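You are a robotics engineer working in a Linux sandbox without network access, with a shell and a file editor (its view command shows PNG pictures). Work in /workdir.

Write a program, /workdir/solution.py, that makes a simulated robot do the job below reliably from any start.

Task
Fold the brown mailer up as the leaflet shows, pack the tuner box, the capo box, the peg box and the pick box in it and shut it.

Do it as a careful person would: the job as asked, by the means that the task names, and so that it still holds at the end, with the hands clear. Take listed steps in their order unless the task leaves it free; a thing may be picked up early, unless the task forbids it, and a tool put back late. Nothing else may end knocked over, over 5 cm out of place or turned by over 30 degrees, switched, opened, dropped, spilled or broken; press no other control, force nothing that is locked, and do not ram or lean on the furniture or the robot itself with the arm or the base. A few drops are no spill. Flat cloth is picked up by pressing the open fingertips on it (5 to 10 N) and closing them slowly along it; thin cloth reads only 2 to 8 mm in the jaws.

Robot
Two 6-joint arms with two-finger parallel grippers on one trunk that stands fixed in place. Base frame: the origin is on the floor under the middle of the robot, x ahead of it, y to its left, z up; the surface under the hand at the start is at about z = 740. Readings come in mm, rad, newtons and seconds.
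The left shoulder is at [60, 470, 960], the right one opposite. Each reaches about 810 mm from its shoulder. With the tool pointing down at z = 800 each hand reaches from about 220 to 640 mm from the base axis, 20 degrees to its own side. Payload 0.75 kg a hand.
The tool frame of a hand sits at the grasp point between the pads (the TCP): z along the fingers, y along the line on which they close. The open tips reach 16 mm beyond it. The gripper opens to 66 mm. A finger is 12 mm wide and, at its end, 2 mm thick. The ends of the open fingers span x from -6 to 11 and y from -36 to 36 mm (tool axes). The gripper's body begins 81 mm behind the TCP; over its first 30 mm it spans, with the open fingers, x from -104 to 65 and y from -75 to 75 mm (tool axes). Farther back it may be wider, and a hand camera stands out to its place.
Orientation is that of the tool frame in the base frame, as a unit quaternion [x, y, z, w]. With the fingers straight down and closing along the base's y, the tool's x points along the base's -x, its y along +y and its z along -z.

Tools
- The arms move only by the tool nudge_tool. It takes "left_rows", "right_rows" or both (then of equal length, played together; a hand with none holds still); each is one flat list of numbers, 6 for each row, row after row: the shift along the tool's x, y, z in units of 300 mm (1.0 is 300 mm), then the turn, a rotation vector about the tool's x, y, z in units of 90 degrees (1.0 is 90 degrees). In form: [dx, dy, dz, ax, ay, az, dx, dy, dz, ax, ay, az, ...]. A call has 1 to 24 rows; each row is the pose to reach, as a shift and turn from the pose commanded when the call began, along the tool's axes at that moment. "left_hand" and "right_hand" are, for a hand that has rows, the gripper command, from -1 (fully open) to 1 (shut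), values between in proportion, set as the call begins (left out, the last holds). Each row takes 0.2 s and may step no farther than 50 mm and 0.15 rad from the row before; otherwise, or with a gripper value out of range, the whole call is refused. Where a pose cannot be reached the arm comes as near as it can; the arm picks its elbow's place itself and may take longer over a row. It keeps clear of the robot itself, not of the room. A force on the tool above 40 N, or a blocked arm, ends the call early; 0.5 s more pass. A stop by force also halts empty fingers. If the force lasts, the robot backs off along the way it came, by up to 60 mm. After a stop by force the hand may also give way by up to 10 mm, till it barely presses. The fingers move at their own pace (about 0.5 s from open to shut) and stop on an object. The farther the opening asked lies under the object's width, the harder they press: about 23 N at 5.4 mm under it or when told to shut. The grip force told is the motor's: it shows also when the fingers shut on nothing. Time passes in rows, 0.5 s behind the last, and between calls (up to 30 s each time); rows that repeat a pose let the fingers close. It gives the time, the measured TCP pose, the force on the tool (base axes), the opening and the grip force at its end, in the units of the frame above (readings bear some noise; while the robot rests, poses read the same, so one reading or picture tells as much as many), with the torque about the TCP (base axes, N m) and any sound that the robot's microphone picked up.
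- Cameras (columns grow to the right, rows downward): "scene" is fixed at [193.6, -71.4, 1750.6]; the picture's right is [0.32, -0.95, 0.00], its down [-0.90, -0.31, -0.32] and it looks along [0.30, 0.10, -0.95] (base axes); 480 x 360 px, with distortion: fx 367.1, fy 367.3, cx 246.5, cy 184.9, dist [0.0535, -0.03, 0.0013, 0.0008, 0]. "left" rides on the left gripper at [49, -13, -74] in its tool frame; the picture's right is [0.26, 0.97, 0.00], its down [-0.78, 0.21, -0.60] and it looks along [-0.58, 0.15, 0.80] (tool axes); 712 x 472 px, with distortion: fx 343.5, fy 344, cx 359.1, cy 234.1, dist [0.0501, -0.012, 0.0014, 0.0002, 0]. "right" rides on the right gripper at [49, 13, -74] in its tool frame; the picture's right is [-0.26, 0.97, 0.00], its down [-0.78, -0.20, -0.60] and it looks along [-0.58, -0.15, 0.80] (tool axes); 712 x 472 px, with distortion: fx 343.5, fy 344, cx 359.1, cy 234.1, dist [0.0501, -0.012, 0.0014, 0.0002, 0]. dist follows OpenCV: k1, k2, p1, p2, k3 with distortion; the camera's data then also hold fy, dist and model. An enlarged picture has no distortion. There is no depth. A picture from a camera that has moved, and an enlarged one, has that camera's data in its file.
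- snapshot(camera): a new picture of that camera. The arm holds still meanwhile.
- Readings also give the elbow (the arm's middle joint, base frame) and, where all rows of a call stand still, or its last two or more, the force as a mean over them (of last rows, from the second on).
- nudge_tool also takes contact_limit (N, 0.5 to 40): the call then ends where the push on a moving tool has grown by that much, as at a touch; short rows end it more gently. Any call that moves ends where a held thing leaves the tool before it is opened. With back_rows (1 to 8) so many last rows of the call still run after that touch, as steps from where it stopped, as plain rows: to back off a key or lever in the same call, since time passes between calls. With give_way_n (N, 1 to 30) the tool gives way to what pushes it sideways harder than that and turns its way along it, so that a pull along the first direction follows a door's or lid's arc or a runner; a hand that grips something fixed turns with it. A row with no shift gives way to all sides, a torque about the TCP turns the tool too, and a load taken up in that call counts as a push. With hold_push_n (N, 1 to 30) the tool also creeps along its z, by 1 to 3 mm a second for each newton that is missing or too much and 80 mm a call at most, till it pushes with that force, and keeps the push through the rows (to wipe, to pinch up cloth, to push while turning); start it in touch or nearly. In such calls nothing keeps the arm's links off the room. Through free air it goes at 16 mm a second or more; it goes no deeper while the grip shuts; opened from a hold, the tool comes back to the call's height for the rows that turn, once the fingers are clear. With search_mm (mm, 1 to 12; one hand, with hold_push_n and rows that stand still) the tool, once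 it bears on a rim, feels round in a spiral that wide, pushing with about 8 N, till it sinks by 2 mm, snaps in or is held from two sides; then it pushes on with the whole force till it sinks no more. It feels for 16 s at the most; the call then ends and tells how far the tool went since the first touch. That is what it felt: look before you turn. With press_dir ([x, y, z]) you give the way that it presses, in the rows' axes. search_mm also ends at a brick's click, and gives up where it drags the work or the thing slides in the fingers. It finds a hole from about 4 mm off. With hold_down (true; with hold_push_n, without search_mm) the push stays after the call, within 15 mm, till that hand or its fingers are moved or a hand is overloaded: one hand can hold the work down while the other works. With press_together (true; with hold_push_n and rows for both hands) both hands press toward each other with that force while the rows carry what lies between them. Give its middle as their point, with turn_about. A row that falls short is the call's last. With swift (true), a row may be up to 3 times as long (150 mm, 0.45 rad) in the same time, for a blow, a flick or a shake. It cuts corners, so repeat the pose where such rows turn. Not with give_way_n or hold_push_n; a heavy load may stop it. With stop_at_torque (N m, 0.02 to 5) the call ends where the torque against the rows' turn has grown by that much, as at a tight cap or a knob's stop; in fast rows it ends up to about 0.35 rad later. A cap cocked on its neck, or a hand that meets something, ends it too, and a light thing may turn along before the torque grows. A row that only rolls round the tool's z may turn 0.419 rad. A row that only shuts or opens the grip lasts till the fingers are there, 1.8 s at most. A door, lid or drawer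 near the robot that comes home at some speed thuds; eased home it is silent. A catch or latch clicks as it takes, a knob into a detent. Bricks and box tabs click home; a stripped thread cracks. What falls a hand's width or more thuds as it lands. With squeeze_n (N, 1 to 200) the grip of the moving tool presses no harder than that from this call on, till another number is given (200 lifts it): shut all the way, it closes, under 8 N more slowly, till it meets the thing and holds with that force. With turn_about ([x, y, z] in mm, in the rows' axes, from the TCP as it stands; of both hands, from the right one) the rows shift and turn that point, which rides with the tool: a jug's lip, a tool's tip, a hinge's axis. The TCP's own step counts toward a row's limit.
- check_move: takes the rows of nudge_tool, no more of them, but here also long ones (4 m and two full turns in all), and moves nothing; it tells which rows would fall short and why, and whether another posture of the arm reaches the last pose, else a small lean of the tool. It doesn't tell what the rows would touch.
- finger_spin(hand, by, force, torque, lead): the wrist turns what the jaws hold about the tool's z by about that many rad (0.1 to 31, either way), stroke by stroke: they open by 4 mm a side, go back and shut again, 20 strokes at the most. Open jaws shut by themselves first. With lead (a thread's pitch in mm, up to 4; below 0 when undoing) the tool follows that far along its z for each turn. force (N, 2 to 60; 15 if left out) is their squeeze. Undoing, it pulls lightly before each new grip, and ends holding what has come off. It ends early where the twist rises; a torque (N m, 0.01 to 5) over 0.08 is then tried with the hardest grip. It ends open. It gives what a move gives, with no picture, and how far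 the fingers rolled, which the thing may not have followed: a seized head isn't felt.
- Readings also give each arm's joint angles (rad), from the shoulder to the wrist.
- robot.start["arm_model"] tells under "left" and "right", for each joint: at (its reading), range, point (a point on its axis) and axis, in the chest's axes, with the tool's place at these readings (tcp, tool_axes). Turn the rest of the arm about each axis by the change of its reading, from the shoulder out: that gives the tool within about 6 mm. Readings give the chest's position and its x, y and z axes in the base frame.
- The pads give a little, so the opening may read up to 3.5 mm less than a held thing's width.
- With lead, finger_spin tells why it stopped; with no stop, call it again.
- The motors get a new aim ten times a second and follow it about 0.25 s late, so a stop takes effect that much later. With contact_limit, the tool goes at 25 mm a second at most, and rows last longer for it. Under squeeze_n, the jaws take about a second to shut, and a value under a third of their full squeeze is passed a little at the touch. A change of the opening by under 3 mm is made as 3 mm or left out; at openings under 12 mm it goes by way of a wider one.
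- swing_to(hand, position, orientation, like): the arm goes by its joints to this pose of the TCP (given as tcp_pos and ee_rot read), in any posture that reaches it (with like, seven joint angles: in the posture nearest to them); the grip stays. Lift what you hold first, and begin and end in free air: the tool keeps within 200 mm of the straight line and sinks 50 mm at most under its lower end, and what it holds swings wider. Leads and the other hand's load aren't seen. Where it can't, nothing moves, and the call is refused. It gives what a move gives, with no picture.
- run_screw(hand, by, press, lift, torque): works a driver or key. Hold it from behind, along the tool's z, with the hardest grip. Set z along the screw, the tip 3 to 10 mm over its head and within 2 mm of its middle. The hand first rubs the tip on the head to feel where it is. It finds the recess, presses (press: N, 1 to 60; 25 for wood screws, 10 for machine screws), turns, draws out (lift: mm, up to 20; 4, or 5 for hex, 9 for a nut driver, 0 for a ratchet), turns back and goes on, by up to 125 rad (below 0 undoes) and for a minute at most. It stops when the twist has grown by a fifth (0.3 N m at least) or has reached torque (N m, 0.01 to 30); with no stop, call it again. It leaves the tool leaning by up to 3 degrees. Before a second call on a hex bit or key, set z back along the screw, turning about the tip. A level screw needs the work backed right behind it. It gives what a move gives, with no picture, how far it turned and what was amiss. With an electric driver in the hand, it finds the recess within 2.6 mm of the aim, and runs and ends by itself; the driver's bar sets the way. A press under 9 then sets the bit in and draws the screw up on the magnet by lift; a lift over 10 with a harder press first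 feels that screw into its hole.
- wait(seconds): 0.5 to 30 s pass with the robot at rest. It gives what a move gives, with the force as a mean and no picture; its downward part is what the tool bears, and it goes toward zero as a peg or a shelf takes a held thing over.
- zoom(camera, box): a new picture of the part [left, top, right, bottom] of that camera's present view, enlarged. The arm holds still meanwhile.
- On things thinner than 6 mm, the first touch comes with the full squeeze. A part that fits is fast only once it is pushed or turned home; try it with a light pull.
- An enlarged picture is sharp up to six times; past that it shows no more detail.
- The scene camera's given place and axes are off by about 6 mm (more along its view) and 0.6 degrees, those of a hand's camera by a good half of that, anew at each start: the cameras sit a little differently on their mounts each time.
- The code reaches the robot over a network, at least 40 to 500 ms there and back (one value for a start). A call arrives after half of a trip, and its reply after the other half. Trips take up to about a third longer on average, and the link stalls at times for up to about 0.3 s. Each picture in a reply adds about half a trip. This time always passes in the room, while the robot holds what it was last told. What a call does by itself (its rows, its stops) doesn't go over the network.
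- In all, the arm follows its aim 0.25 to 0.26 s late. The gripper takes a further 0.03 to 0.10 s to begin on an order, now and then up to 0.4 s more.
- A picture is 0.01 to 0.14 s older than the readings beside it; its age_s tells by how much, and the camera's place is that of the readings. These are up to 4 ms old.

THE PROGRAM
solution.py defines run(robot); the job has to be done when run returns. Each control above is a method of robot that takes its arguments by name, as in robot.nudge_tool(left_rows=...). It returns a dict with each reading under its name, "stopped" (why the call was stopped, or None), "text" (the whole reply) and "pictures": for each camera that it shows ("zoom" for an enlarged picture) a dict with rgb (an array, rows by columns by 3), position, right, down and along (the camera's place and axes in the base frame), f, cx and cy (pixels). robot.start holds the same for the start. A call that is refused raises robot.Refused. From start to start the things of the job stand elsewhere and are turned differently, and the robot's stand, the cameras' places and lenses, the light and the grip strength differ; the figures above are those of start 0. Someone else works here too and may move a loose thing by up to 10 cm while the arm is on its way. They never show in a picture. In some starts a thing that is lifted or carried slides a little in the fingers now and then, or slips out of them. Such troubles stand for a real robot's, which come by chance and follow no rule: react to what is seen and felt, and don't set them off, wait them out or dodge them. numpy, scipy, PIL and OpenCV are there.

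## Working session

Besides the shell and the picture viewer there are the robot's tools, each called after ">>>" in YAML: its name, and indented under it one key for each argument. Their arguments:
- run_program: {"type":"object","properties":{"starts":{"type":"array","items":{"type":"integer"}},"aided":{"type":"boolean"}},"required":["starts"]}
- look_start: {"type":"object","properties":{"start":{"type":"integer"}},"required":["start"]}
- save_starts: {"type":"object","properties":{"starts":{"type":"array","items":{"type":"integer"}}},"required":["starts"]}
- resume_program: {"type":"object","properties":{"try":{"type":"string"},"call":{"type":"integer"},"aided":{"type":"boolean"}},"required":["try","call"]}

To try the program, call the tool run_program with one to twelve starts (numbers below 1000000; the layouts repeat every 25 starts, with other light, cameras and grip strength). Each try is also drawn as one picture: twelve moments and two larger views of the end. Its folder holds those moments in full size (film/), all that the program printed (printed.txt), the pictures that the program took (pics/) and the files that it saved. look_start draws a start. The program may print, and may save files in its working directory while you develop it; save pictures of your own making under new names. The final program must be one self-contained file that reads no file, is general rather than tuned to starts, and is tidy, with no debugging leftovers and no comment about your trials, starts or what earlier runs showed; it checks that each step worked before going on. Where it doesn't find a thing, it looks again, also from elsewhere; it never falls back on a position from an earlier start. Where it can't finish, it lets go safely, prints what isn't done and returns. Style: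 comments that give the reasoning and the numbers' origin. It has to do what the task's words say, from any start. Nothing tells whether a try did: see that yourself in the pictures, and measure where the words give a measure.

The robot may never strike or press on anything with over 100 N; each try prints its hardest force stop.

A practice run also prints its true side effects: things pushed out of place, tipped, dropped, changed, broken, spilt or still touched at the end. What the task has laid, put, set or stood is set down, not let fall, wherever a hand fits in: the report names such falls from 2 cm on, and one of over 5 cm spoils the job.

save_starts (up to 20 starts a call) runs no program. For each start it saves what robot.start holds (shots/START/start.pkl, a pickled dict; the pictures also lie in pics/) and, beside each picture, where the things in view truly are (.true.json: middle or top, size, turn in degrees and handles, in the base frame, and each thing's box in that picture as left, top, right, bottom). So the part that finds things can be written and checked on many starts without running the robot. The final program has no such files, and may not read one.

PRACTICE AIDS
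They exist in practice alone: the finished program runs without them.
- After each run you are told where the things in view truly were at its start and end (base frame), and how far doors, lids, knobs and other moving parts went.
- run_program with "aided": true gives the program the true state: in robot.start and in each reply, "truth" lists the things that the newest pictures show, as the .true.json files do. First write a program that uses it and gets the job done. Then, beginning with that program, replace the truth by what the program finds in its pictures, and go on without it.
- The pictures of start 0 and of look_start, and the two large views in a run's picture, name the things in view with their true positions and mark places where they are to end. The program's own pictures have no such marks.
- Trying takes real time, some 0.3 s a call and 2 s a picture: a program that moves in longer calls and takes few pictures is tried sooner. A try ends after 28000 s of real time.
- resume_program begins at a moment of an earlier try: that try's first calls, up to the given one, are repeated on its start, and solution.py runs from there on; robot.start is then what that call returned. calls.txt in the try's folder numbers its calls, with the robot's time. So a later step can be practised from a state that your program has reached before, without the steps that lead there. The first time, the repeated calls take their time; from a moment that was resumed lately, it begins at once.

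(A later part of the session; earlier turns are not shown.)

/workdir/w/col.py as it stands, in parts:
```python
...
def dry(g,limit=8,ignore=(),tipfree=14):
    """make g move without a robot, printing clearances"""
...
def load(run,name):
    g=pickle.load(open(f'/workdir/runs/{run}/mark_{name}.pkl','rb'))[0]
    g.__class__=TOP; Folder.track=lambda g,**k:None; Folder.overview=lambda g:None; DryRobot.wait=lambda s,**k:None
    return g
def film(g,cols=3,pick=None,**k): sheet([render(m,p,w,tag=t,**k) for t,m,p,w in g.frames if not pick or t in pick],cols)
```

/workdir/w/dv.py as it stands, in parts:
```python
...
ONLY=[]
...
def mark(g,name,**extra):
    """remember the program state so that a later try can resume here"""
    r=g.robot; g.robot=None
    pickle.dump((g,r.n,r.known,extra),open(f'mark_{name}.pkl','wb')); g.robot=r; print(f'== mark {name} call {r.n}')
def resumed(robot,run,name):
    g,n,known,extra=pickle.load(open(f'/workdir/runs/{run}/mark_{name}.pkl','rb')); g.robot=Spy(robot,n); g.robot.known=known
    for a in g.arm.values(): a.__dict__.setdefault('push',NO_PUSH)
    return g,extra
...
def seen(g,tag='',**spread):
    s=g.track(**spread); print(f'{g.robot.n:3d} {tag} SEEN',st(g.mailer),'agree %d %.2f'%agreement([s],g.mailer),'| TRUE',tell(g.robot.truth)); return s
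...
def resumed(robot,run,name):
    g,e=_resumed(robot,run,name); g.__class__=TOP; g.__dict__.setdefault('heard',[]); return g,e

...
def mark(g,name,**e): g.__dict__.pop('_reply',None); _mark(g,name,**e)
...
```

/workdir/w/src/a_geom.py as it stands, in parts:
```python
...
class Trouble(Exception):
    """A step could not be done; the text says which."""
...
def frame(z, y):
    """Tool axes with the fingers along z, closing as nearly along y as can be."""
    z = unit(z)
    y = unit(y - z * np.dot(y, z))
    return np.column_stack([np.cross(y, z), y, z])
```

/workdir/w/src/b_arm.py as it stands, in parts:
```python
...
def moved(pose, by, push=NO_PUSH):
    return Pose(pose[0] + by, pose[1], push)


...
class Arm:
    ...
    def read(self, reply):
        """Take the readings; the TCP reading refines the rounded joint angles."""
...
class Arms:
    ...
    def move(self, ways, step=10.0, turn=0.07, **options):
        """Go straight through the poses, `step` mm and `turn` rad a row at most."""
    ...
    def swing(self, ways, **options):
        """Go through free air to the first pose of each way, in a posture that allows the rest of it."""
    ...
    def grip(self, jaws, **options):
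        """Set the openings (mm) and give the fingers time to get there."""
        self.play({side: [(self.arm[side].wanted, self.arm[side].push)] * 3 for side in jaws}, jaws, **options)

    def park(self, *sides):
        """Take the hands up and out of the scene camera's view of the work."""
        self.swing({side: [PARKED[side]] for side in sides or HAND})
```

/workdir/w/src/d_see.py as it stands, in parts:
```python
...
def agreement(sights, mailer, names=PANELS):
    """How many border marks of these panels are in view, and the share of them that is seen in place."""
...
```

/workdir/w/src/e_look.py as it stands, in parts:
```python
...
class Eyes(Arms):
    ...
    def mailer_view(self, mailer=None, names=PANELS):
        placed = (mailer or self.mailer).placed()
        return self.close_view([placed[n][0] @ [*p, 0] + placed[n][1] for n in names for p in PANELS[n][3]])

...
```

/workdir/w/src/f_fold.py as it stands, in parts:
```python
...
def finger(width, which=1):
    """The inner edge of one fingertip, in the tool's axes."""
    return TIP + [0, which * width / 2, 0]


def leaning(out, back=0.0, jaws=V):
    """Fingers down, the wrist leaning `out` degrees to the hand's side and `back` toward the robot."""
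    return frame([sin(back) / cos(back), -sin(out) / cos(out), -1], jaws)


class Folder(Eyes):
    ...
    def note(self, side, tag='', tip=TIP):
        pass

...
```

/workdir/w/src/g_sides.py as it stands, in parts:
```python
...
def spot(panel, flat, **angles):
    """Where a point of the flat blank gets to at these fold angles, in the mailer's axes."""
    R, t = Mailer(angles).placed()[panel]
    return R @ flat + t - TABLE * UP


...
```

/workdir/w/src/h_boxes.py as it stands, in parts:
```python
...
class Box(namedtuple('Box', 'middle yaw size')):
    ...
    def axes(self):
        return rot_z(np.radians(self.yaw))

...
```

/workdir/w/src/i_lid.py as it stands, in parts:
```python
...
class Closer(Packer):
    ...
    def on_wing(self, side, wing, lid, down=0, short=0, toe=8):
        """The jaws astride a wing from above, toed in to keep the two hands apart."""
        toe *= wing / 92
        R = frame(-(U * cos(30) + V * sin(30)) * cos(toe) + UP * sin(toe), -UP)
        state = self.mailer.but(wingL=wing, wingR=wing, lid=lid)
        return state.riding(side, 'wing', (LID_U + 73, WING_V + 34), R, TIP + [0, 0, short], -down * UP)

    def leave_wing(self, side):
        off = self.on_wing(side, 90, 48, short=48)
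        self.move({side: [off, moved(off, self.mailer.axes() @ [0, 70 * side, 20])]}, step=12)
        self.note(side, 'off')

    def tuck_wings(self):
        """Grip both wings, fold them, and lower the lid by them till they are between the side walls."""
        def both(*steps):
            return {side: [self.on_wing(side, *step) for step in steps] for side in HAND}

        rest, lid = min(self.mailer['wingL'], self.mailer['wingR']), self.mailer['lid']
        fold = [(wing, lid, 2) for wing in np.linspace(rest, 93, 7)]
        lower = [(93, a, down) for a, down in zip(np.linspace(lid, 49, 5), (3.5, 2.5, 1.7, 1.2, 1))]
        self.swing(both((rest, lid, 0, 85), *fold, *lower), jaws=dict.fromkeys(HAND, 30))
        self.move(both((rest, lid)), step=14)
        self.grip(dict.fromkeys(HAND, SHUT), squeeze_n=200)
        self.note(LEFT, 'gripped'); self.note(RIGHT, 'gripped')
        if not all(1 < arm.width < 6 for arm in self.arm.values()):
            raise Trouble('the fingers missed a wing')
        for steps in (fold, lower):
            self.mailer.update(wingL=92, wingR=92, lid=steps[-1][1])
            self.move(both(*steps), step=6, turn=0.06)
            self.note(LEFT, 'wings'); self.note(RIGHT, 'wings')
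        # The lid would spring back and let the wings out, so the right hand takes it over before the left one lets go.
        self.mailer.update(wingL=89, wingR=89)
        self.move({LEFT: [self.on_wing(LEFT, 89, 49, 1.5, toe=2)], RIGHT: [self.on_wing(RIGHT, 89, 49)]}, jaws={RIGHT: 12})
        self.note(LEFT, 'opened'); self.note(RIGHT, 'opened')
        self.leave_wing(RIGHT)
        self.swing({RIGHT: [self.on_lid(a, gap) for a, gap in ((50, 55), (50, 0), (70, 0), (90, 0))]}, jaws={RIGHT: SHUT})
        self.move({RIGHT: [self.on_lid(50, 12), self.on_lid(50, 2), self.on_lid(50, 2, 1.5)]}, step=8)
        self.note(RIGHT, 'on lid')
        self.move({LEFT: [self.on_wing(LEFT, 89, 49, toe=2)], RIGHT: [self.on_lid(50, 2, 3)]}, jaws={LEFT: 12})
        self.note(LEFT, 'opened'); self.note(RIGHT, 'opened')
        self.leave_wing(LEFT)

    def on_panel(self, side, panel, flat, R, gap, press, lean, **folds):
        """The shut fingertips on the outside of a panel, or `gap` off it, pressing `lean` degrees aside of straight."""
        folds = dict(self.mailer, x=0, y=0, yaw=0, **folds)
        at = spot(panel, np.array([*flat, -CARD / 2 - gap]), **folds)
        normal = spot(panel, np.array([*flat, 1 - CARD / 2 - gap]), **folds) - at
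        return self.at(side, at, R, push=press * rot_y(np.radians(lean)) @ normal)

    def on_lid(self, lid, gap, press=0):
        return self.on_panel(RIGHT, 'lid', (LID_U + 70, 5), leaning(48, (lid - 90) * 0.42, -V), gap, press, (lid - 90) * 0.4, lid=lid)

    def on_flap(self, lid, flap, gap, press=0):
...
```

```bash
cd /workdir; head -9 runs/065_start12/printed.txt | cut -c1-200; python - <<'E'
import cv2,glob
f=sorted(glob.glob('/workdir/runs/065_start12/pics/*zoom*.png'))
import numpy as np
cv2.imwrite('/workdir/w/a.png',np.hstack([cv2.imread(x) for x in f[-2:]]))
E
```

```text
448 gripped l tip [ 56.8 117.8 132. ] lag [-0.2 -1.7 -0.7] F [-1.  1. -0.] w 2.0 sq 21.1 flap=48 @443,-5,-1
448 gripped r tip [  56.7 -115.4  132. ] lag [-0.  -0.7 -0.7] F [-4. -2. -1.] w 2.0 sq 21.1 flap=48 @443,-5,-1
450 wings l tip [ 21.1  79.  132.3] lag [ 1.6  1.3 -0.7] F [-1.  1.  3.] w 3.1 sq 21.0 flap=48 wingL=89 wingR=90 @444,-5,-2
450 wings r tip [ 23.1 -81.8 132. ] lag [-0.4  1.5 -0.4] F [-0.  1.  4.] w 2.9 sq 21.2 flap=48 wingL=89 wingR=90 @444,-5,-2
451 wings l tip [-21.9  81.8  76.7] lag [ 0.7 -1.5  4.5] F [-1.  0.  0.] w 2.8 sq 20.4 flap=47 wingL=89 wingR=89 @447,-3,-2 z743 tilt1
451 wings r tip [-21.5 -80.3  80.3] lag [ 0.3 -0.   1. ] F [-0. -0.  0.] w 3.1 sq 21.4 flap=47 wingL=89 wingR=89 @447,-3,-2 z743 tilt1
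452 opened l tip [-22.1  84.3  78. ] lag [ 0.9 -1.6  3.3] F [0. 1. 1.] w 2.0 sq 21.0 flap=47 wingL=88 wingR=88 @445,-2,-3 z742 tilt1
452 opened r tip [-21.6 -82.8  80.1] lag [0.4 0.1 1.1] F [-0. -2.  0.] w 12.3 sq 0.1 flap=47 wingL=88 wingR=88 @445,-2,-3 z742 tilt1
453 off r tip [ -67.6 -159.3  112.2] lag [0.4 0.6 0.6] F [ 0. -1. -1.] w 12.2 sq 0.0 flap=47 front=90 lid=47 wingL=89 wingR=88 @438,-5,-4
```

View /workdir/w/a.png

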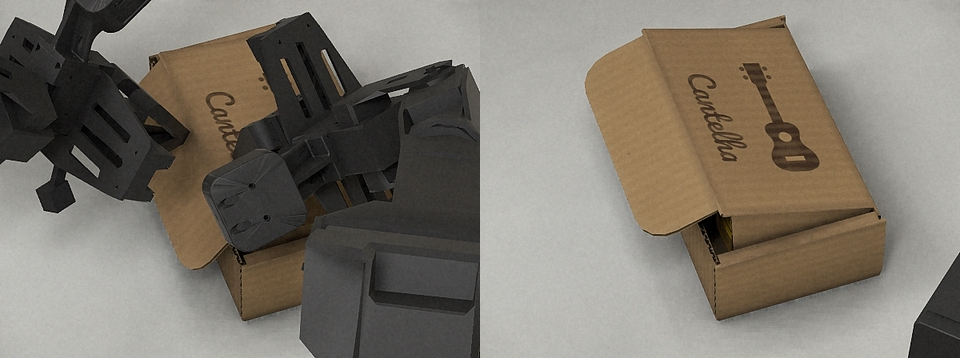

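```bash
cd /workdir/w; python - <<'E'
s=open('src/i_lid.py').read()
a=s.index('    def leave_wing')
s=s[:a]+'''    def tuck_wings(self):
        """Grip both wings, fold them, and lower the lid by them till they are between the side walls."""
        def both(*steps):
            return {side: [self.on_wing(side, *step) for step in steps] for side in HAND}

        rest, lid = min(self.mailer['wingL'], self.mailer['wingR']), self.mailer['lid']
        fold = [(wing, lid, 2) for wing in np.linspace(rest, 93, 7)]
        lower = [(93, a, down) for a, down in zip(np.linspace(lid, 52, 5), (3.5, 2.5, 1.7, 1.3, 1.3))]
        self.swing(both((rest, lid, 0, 85), *fold, *lower), jaws=dict.fromkeys(HAND, 30))
        self.move(both((rest, lid)), step=14)
        self.grip(dict.fromkeys(HAND, SHUT), squeeze_n=200)
        self.note(LEFT, 'gripped'); self.note(RIGHT, 'gripped')
        if not all(1 < arm.width < 6 for arm in self.arm.values()):
            raise Trouble('the fingers missed a wing')
        for steps in (fold, lower):
            self.mailer.update(wingL=92, wingR=92, lid=steps[-1][1])
            self.move(both(*steps), step=6, turn=0.06)
            self.note(LEFT, 'wings'); self.note(RIGHT, 'wings')
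        self.robot.wait(seconds=15)
        # Let go at once, the lid would snap back so far that the wings jump out.
        self.mailer.update(wingL=88, wingR=88, lid=40)
        self.move(both((88, 40, 0, 0, 5)), step=4)
        self.note(LEFT, 'eased'); self.note(RIGHT, 'eased')
        self.grip(dict.fromkeys(HAND, 11))
        self.note(LEFT, 'opened')
        self.move({side: [way[0], moved(way[0], self.mailer.axes() @ [0, 70 * side, 20])]
                   for side, way in both((88, 40, 0, 48, 5)).items()}, step=12)
        self.note(LEFT, 'off')

    def on_panel(self, panel, flat, **folds):
        """A point on the outside of a panel, and the way to push there, in the mailer's axes."""
        folds = dict(self.mailer, x=0, y=0, yaw=0, **folds)
        at = spot(panel, np.array([*flat, -CARD / 2]), **folds)
        return at, spot(panel, np.array([*flat, 1 - CARD / 2]), **folds) - at

    def tuck_flap(self):
        """The right fingertips, planted behind the mailer, keep it from sliding. Of the left
        ones, one folds the flap in and the other presses the lid down behind it."""
        width, v = 38, -50

        def straddle(lid, flap, tilt, fold=0, bear=0, up=0, push=NO_PUSH):
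            at, inward = self.on_panel('flap', (FLAP_U + 34, v), lid=lid, flap=flap)
            jaws = U * cos(tilt) + UP * sin(tilt)
            R = frame((U * sin(tilt) - UP * cos(tilt)) * cos(24) - V * sin(24), -jaws)
            push = push + fold * inward + bear * self.on_panel('lid', (FLAP_U, v), lid=lid)[1]
            return self.at(LEFT, at + up * UP, R, finger(width + 2) - [6.5, 0, 0], push)

        def pressing(lid, bear, up=0):
            at, inward = self.on_panel('lid', (LID_U + 76, v), lid=lid)
            R = frame((U * sin(8) - UP * cos(8)) * cos(24) - V * sin(24), -U * cos(8) - UP * sin(8))
            return self.at(LEFT, at + up * UP, R, finger(width + 2, -1) - [6.5, 0, 0], bear * inward)

        R = leaning(42, -24, V)
        plant = [self.at(RIGHT, (WALL_U + 10 + back, 68, z), R, push=-f * UP) for back, z, f in ((25, 70, 0), (3, 14, 0), (0, 3, 0), (0, 3, 11))]
        lid, flap = self.mailer['lid'], self.mailer['flap']
        fold = [straddle(lid, flap, 28), straddle(44, 62, 28, 3), straddle(46, 80, 28, 5), straddle(48, 98, 20, 6.3, 0.5), straddle(48, 114, 12, 6.5, 2)]
        entry = [straddle(a, 114, 60 - a, 6.5, 5) for a in (55, 62, 68)]
        self.swing({RIGHT: plant, LEFT: [straddle(lid, flap, 28, up=60), *fold, *entry]}, jaws={RIGHT: SHUT, LEFT: width})
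        self.move({RIGHT: plant[1:], LEFT: [straddle(lid, flap, 28, up=12)]})
        self.note(RIGHT, 'planted')
        for steps, state in ((fold[:3], (46, 80)), (fold[3:], (48, 114)), (entry[:2], (62, 114)), (entry[2:], (68, 114))):
            self.mailer.update(lid=state[0], flap=state[1])
            self.move({LEFT: steps}, step=5)
            self.note(LEFT, 'flap', finger(width + 2) - [6.5, 0, 0])
        self.mailer_view()
        self.mailer.update(lid=72, flap=100)
        self.move({LEFT: [pressing(72, 5)]}, step=4)
        self.note(LEFT, 'in', finger(width + 2, -1) - [6.5, 0, 0])
        self.mailer.update(lid=90, flap=90)
        self.move({LEFT: [pressing(a, 7) for a in (78, 84, 90)]}, step=4)
        self.note(LEFT, 'down', finger(width + 2, -1) - [6.5, 0, 0])
        self.robot.wait(seconds=8)
        self.move({LEFT: [pressing(90, 0, up) for up in (0, 10, 60)], RIGHT: [moved(plant[-1], 0), plant[1], plant[0]]}, step=8)
        self.note(LEFT, 'off')
'''
open('src/i_lid.py','w').write(s)
E
cat > /workdir/solution.py <<'E'
import sys
sys.path.insert(0,'/workdir/w')
from col import *
def run(robot):
    g,_=resumed(robot,'062_start12','flap')
    ONLY[:]='back lid flap wingL wingR front'.split()
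    g.mailer.update(lid=0,flap=47,back=90)
    g.tuck_wings(); g.park(); s=seen(g,x=8,lid=10,flap=5); mark(g,'tucked')
    if agreement([s],g.mailer,['flap','lid'])[1]>0.3 and g.mailer['lid']>30:
        g.tuck_flap(); g.park(); seen(g,lid=10); mark(g,'shut')
E
cat > t1.py <<'E'
from col import *
g=dry(load('062_start12','flap'),ignore=('floor',),tipfree=12,limit=14); g.heard=[]; g.shut_width=2; Folder.mailer_view=lambda g:0
g.mailer.update(lid=0,flap=47,back=90)
try:
    g.ignore={'wingL','wingR'};g.tuck_wings(); g.park(); g.frames=[]; g.ignore=set(); g.shut_width=0;g.tuck_flap(); g.park()
finally: film(g,4,size=(330,270),scale=.9,az=-80,el=15)
E
python t1.py
```

```text
tuck_wings:64 n=16    
tuck_wings:65 n=7    
tuck_wings:66 n=3    
tuck_wings:72 n=31 Lf-/flap:3@30 Rf+/flap:3@30   
tuck_wings:72 n=17 Rf+/flap:-13@12 Lf-/flap:-13@12 Rf+/lid:-7@8 Lf-/lid:-7@8 Rmotor/deck:-5@16 Lmotor/deck:-5@16   
tuck_wings:77 n=6 Rmotor/deck:-2@0 Lmotor/deck:-2@0 Lf-/flap:5@5 Rf+/flap:5@5 Lf+/outerL:7@0 Rf-/outerR:7@0   
tuck_wings:79 n=3 Lf-/flap:4@0 Rf+/flap:4@0   
tuck_wings:81 n=12 Lf-/flap:8@0 Rf+/flap:8@0   
<module>:5 n=19    Traceback (most recent call last):
  File "/workdir/w/t1.py", line 5, in <module>
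    g.ignore={'wingL','wingR'};g.tuck_wings(); g.park(); g.frames=[]; g.ignore=set(); g.shut_width=0;g.tuck_flap(); g.park()
                                                                                                     ~~~~~~~~~~~^^
  File "/workdir/w/src/i_lid.py", line 113, in tuck_flap
    self.swing({RIGHT: plant, LEFT: [straddle(lid, flap, 28, up=60), *fold, *entry]}, jaws={RIGHT: SHUT, LEFT: width})
    ~~~~~~~~~~^^^^^^^^^^^^^^^^^^^^^^^^^^^^^^^^^^^^^^^^^^^^^^^^^^^^^^^^^^^^^^^^^^^^^^^^^^^^^^^^^^^^^^^^^^^^^^^^^^^^^^^^
  File "/workdir/w/src/b_arm.py", line 284, in swing
    raise Trouble('the %s hand cannot work at %s' % (HAND[side], np.round(ways[side][0][0])))
a_geom.Trouble: the right hand cannot work at [537. -77. 820.]

During handling of the above exception, another exception occurred:

Traceback (most recent call last):
  File "/workdir/w/t1.py", line 6, in <module>
    finally: film(g,4,size=(330,270),scale=.9,az=-80,el=15)
             ~~~~^^^^^^^^^^^^^^^^^^^^^^^^^^^^^^^^^^^^^^^^^^
  File "/workdir/w/col.py", line 119, in film
    def film(g,cols=3,pick=None,**k): sheet([render(m,p,w,tag=t,**k) for t,m,p,w in g.frames if not pick or t in pick],cols)
                                      ~~~~~^^^^^^^^^^^^^^^^^^^^^^^^^^^^^^^^^^^^^^^^^^^^^^^^^^^^^^^^^^^^^^^^^^^^^^^^^^^^^^^^^
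  File "/workdir/w/dv.py", line 55, in sheet
    H=max(i.shape[0] for i in ims);W=max(i.shape[1] for i in ims); o=[]
ValueError: max() iterable argument is empty
```

View /workdir/w/a.png

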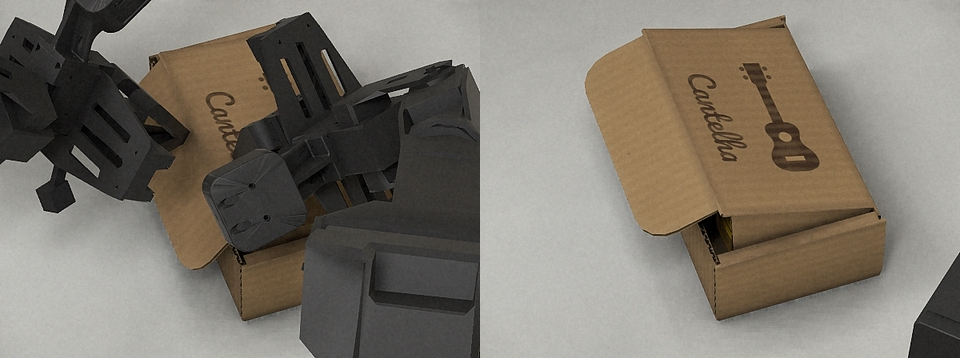

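```bash
cd /workdir; ls; ls w w/src; wc -l w/src/*.py
```

```text
pics
runs
shots
solution.py
start0
w
w:
__pycache__
a.png
b.png
base.py
cache
col.py
dev.py
dv.py
fits.pkl
flat.py
kin.py
m0.png
m1.png
m2.png
mo.py
model.py
mont.py
rig.py
src
t1.py
t2.py
t3.py
t4.py
t5.py
tb.py
top.py

w/src:
__pycache__
a_geom.py
b_arm.py
c_model.py
d_see.py
e_look.py
f_fold.py
g_sides.py
h_boxes.py
i_lid.py
   67 w/src/a_geom.py
  307 w/src/b_arm.py
   93 w/src/c_model.py
  213 w/src/d_see.py
  190 w/src/e_look.py
  252 w/src/f_fold.py
  203 w/src/g_sides.py
  258 w/src/h_boxes.py
  129 w/src/i_lid.py
 1712 total
```

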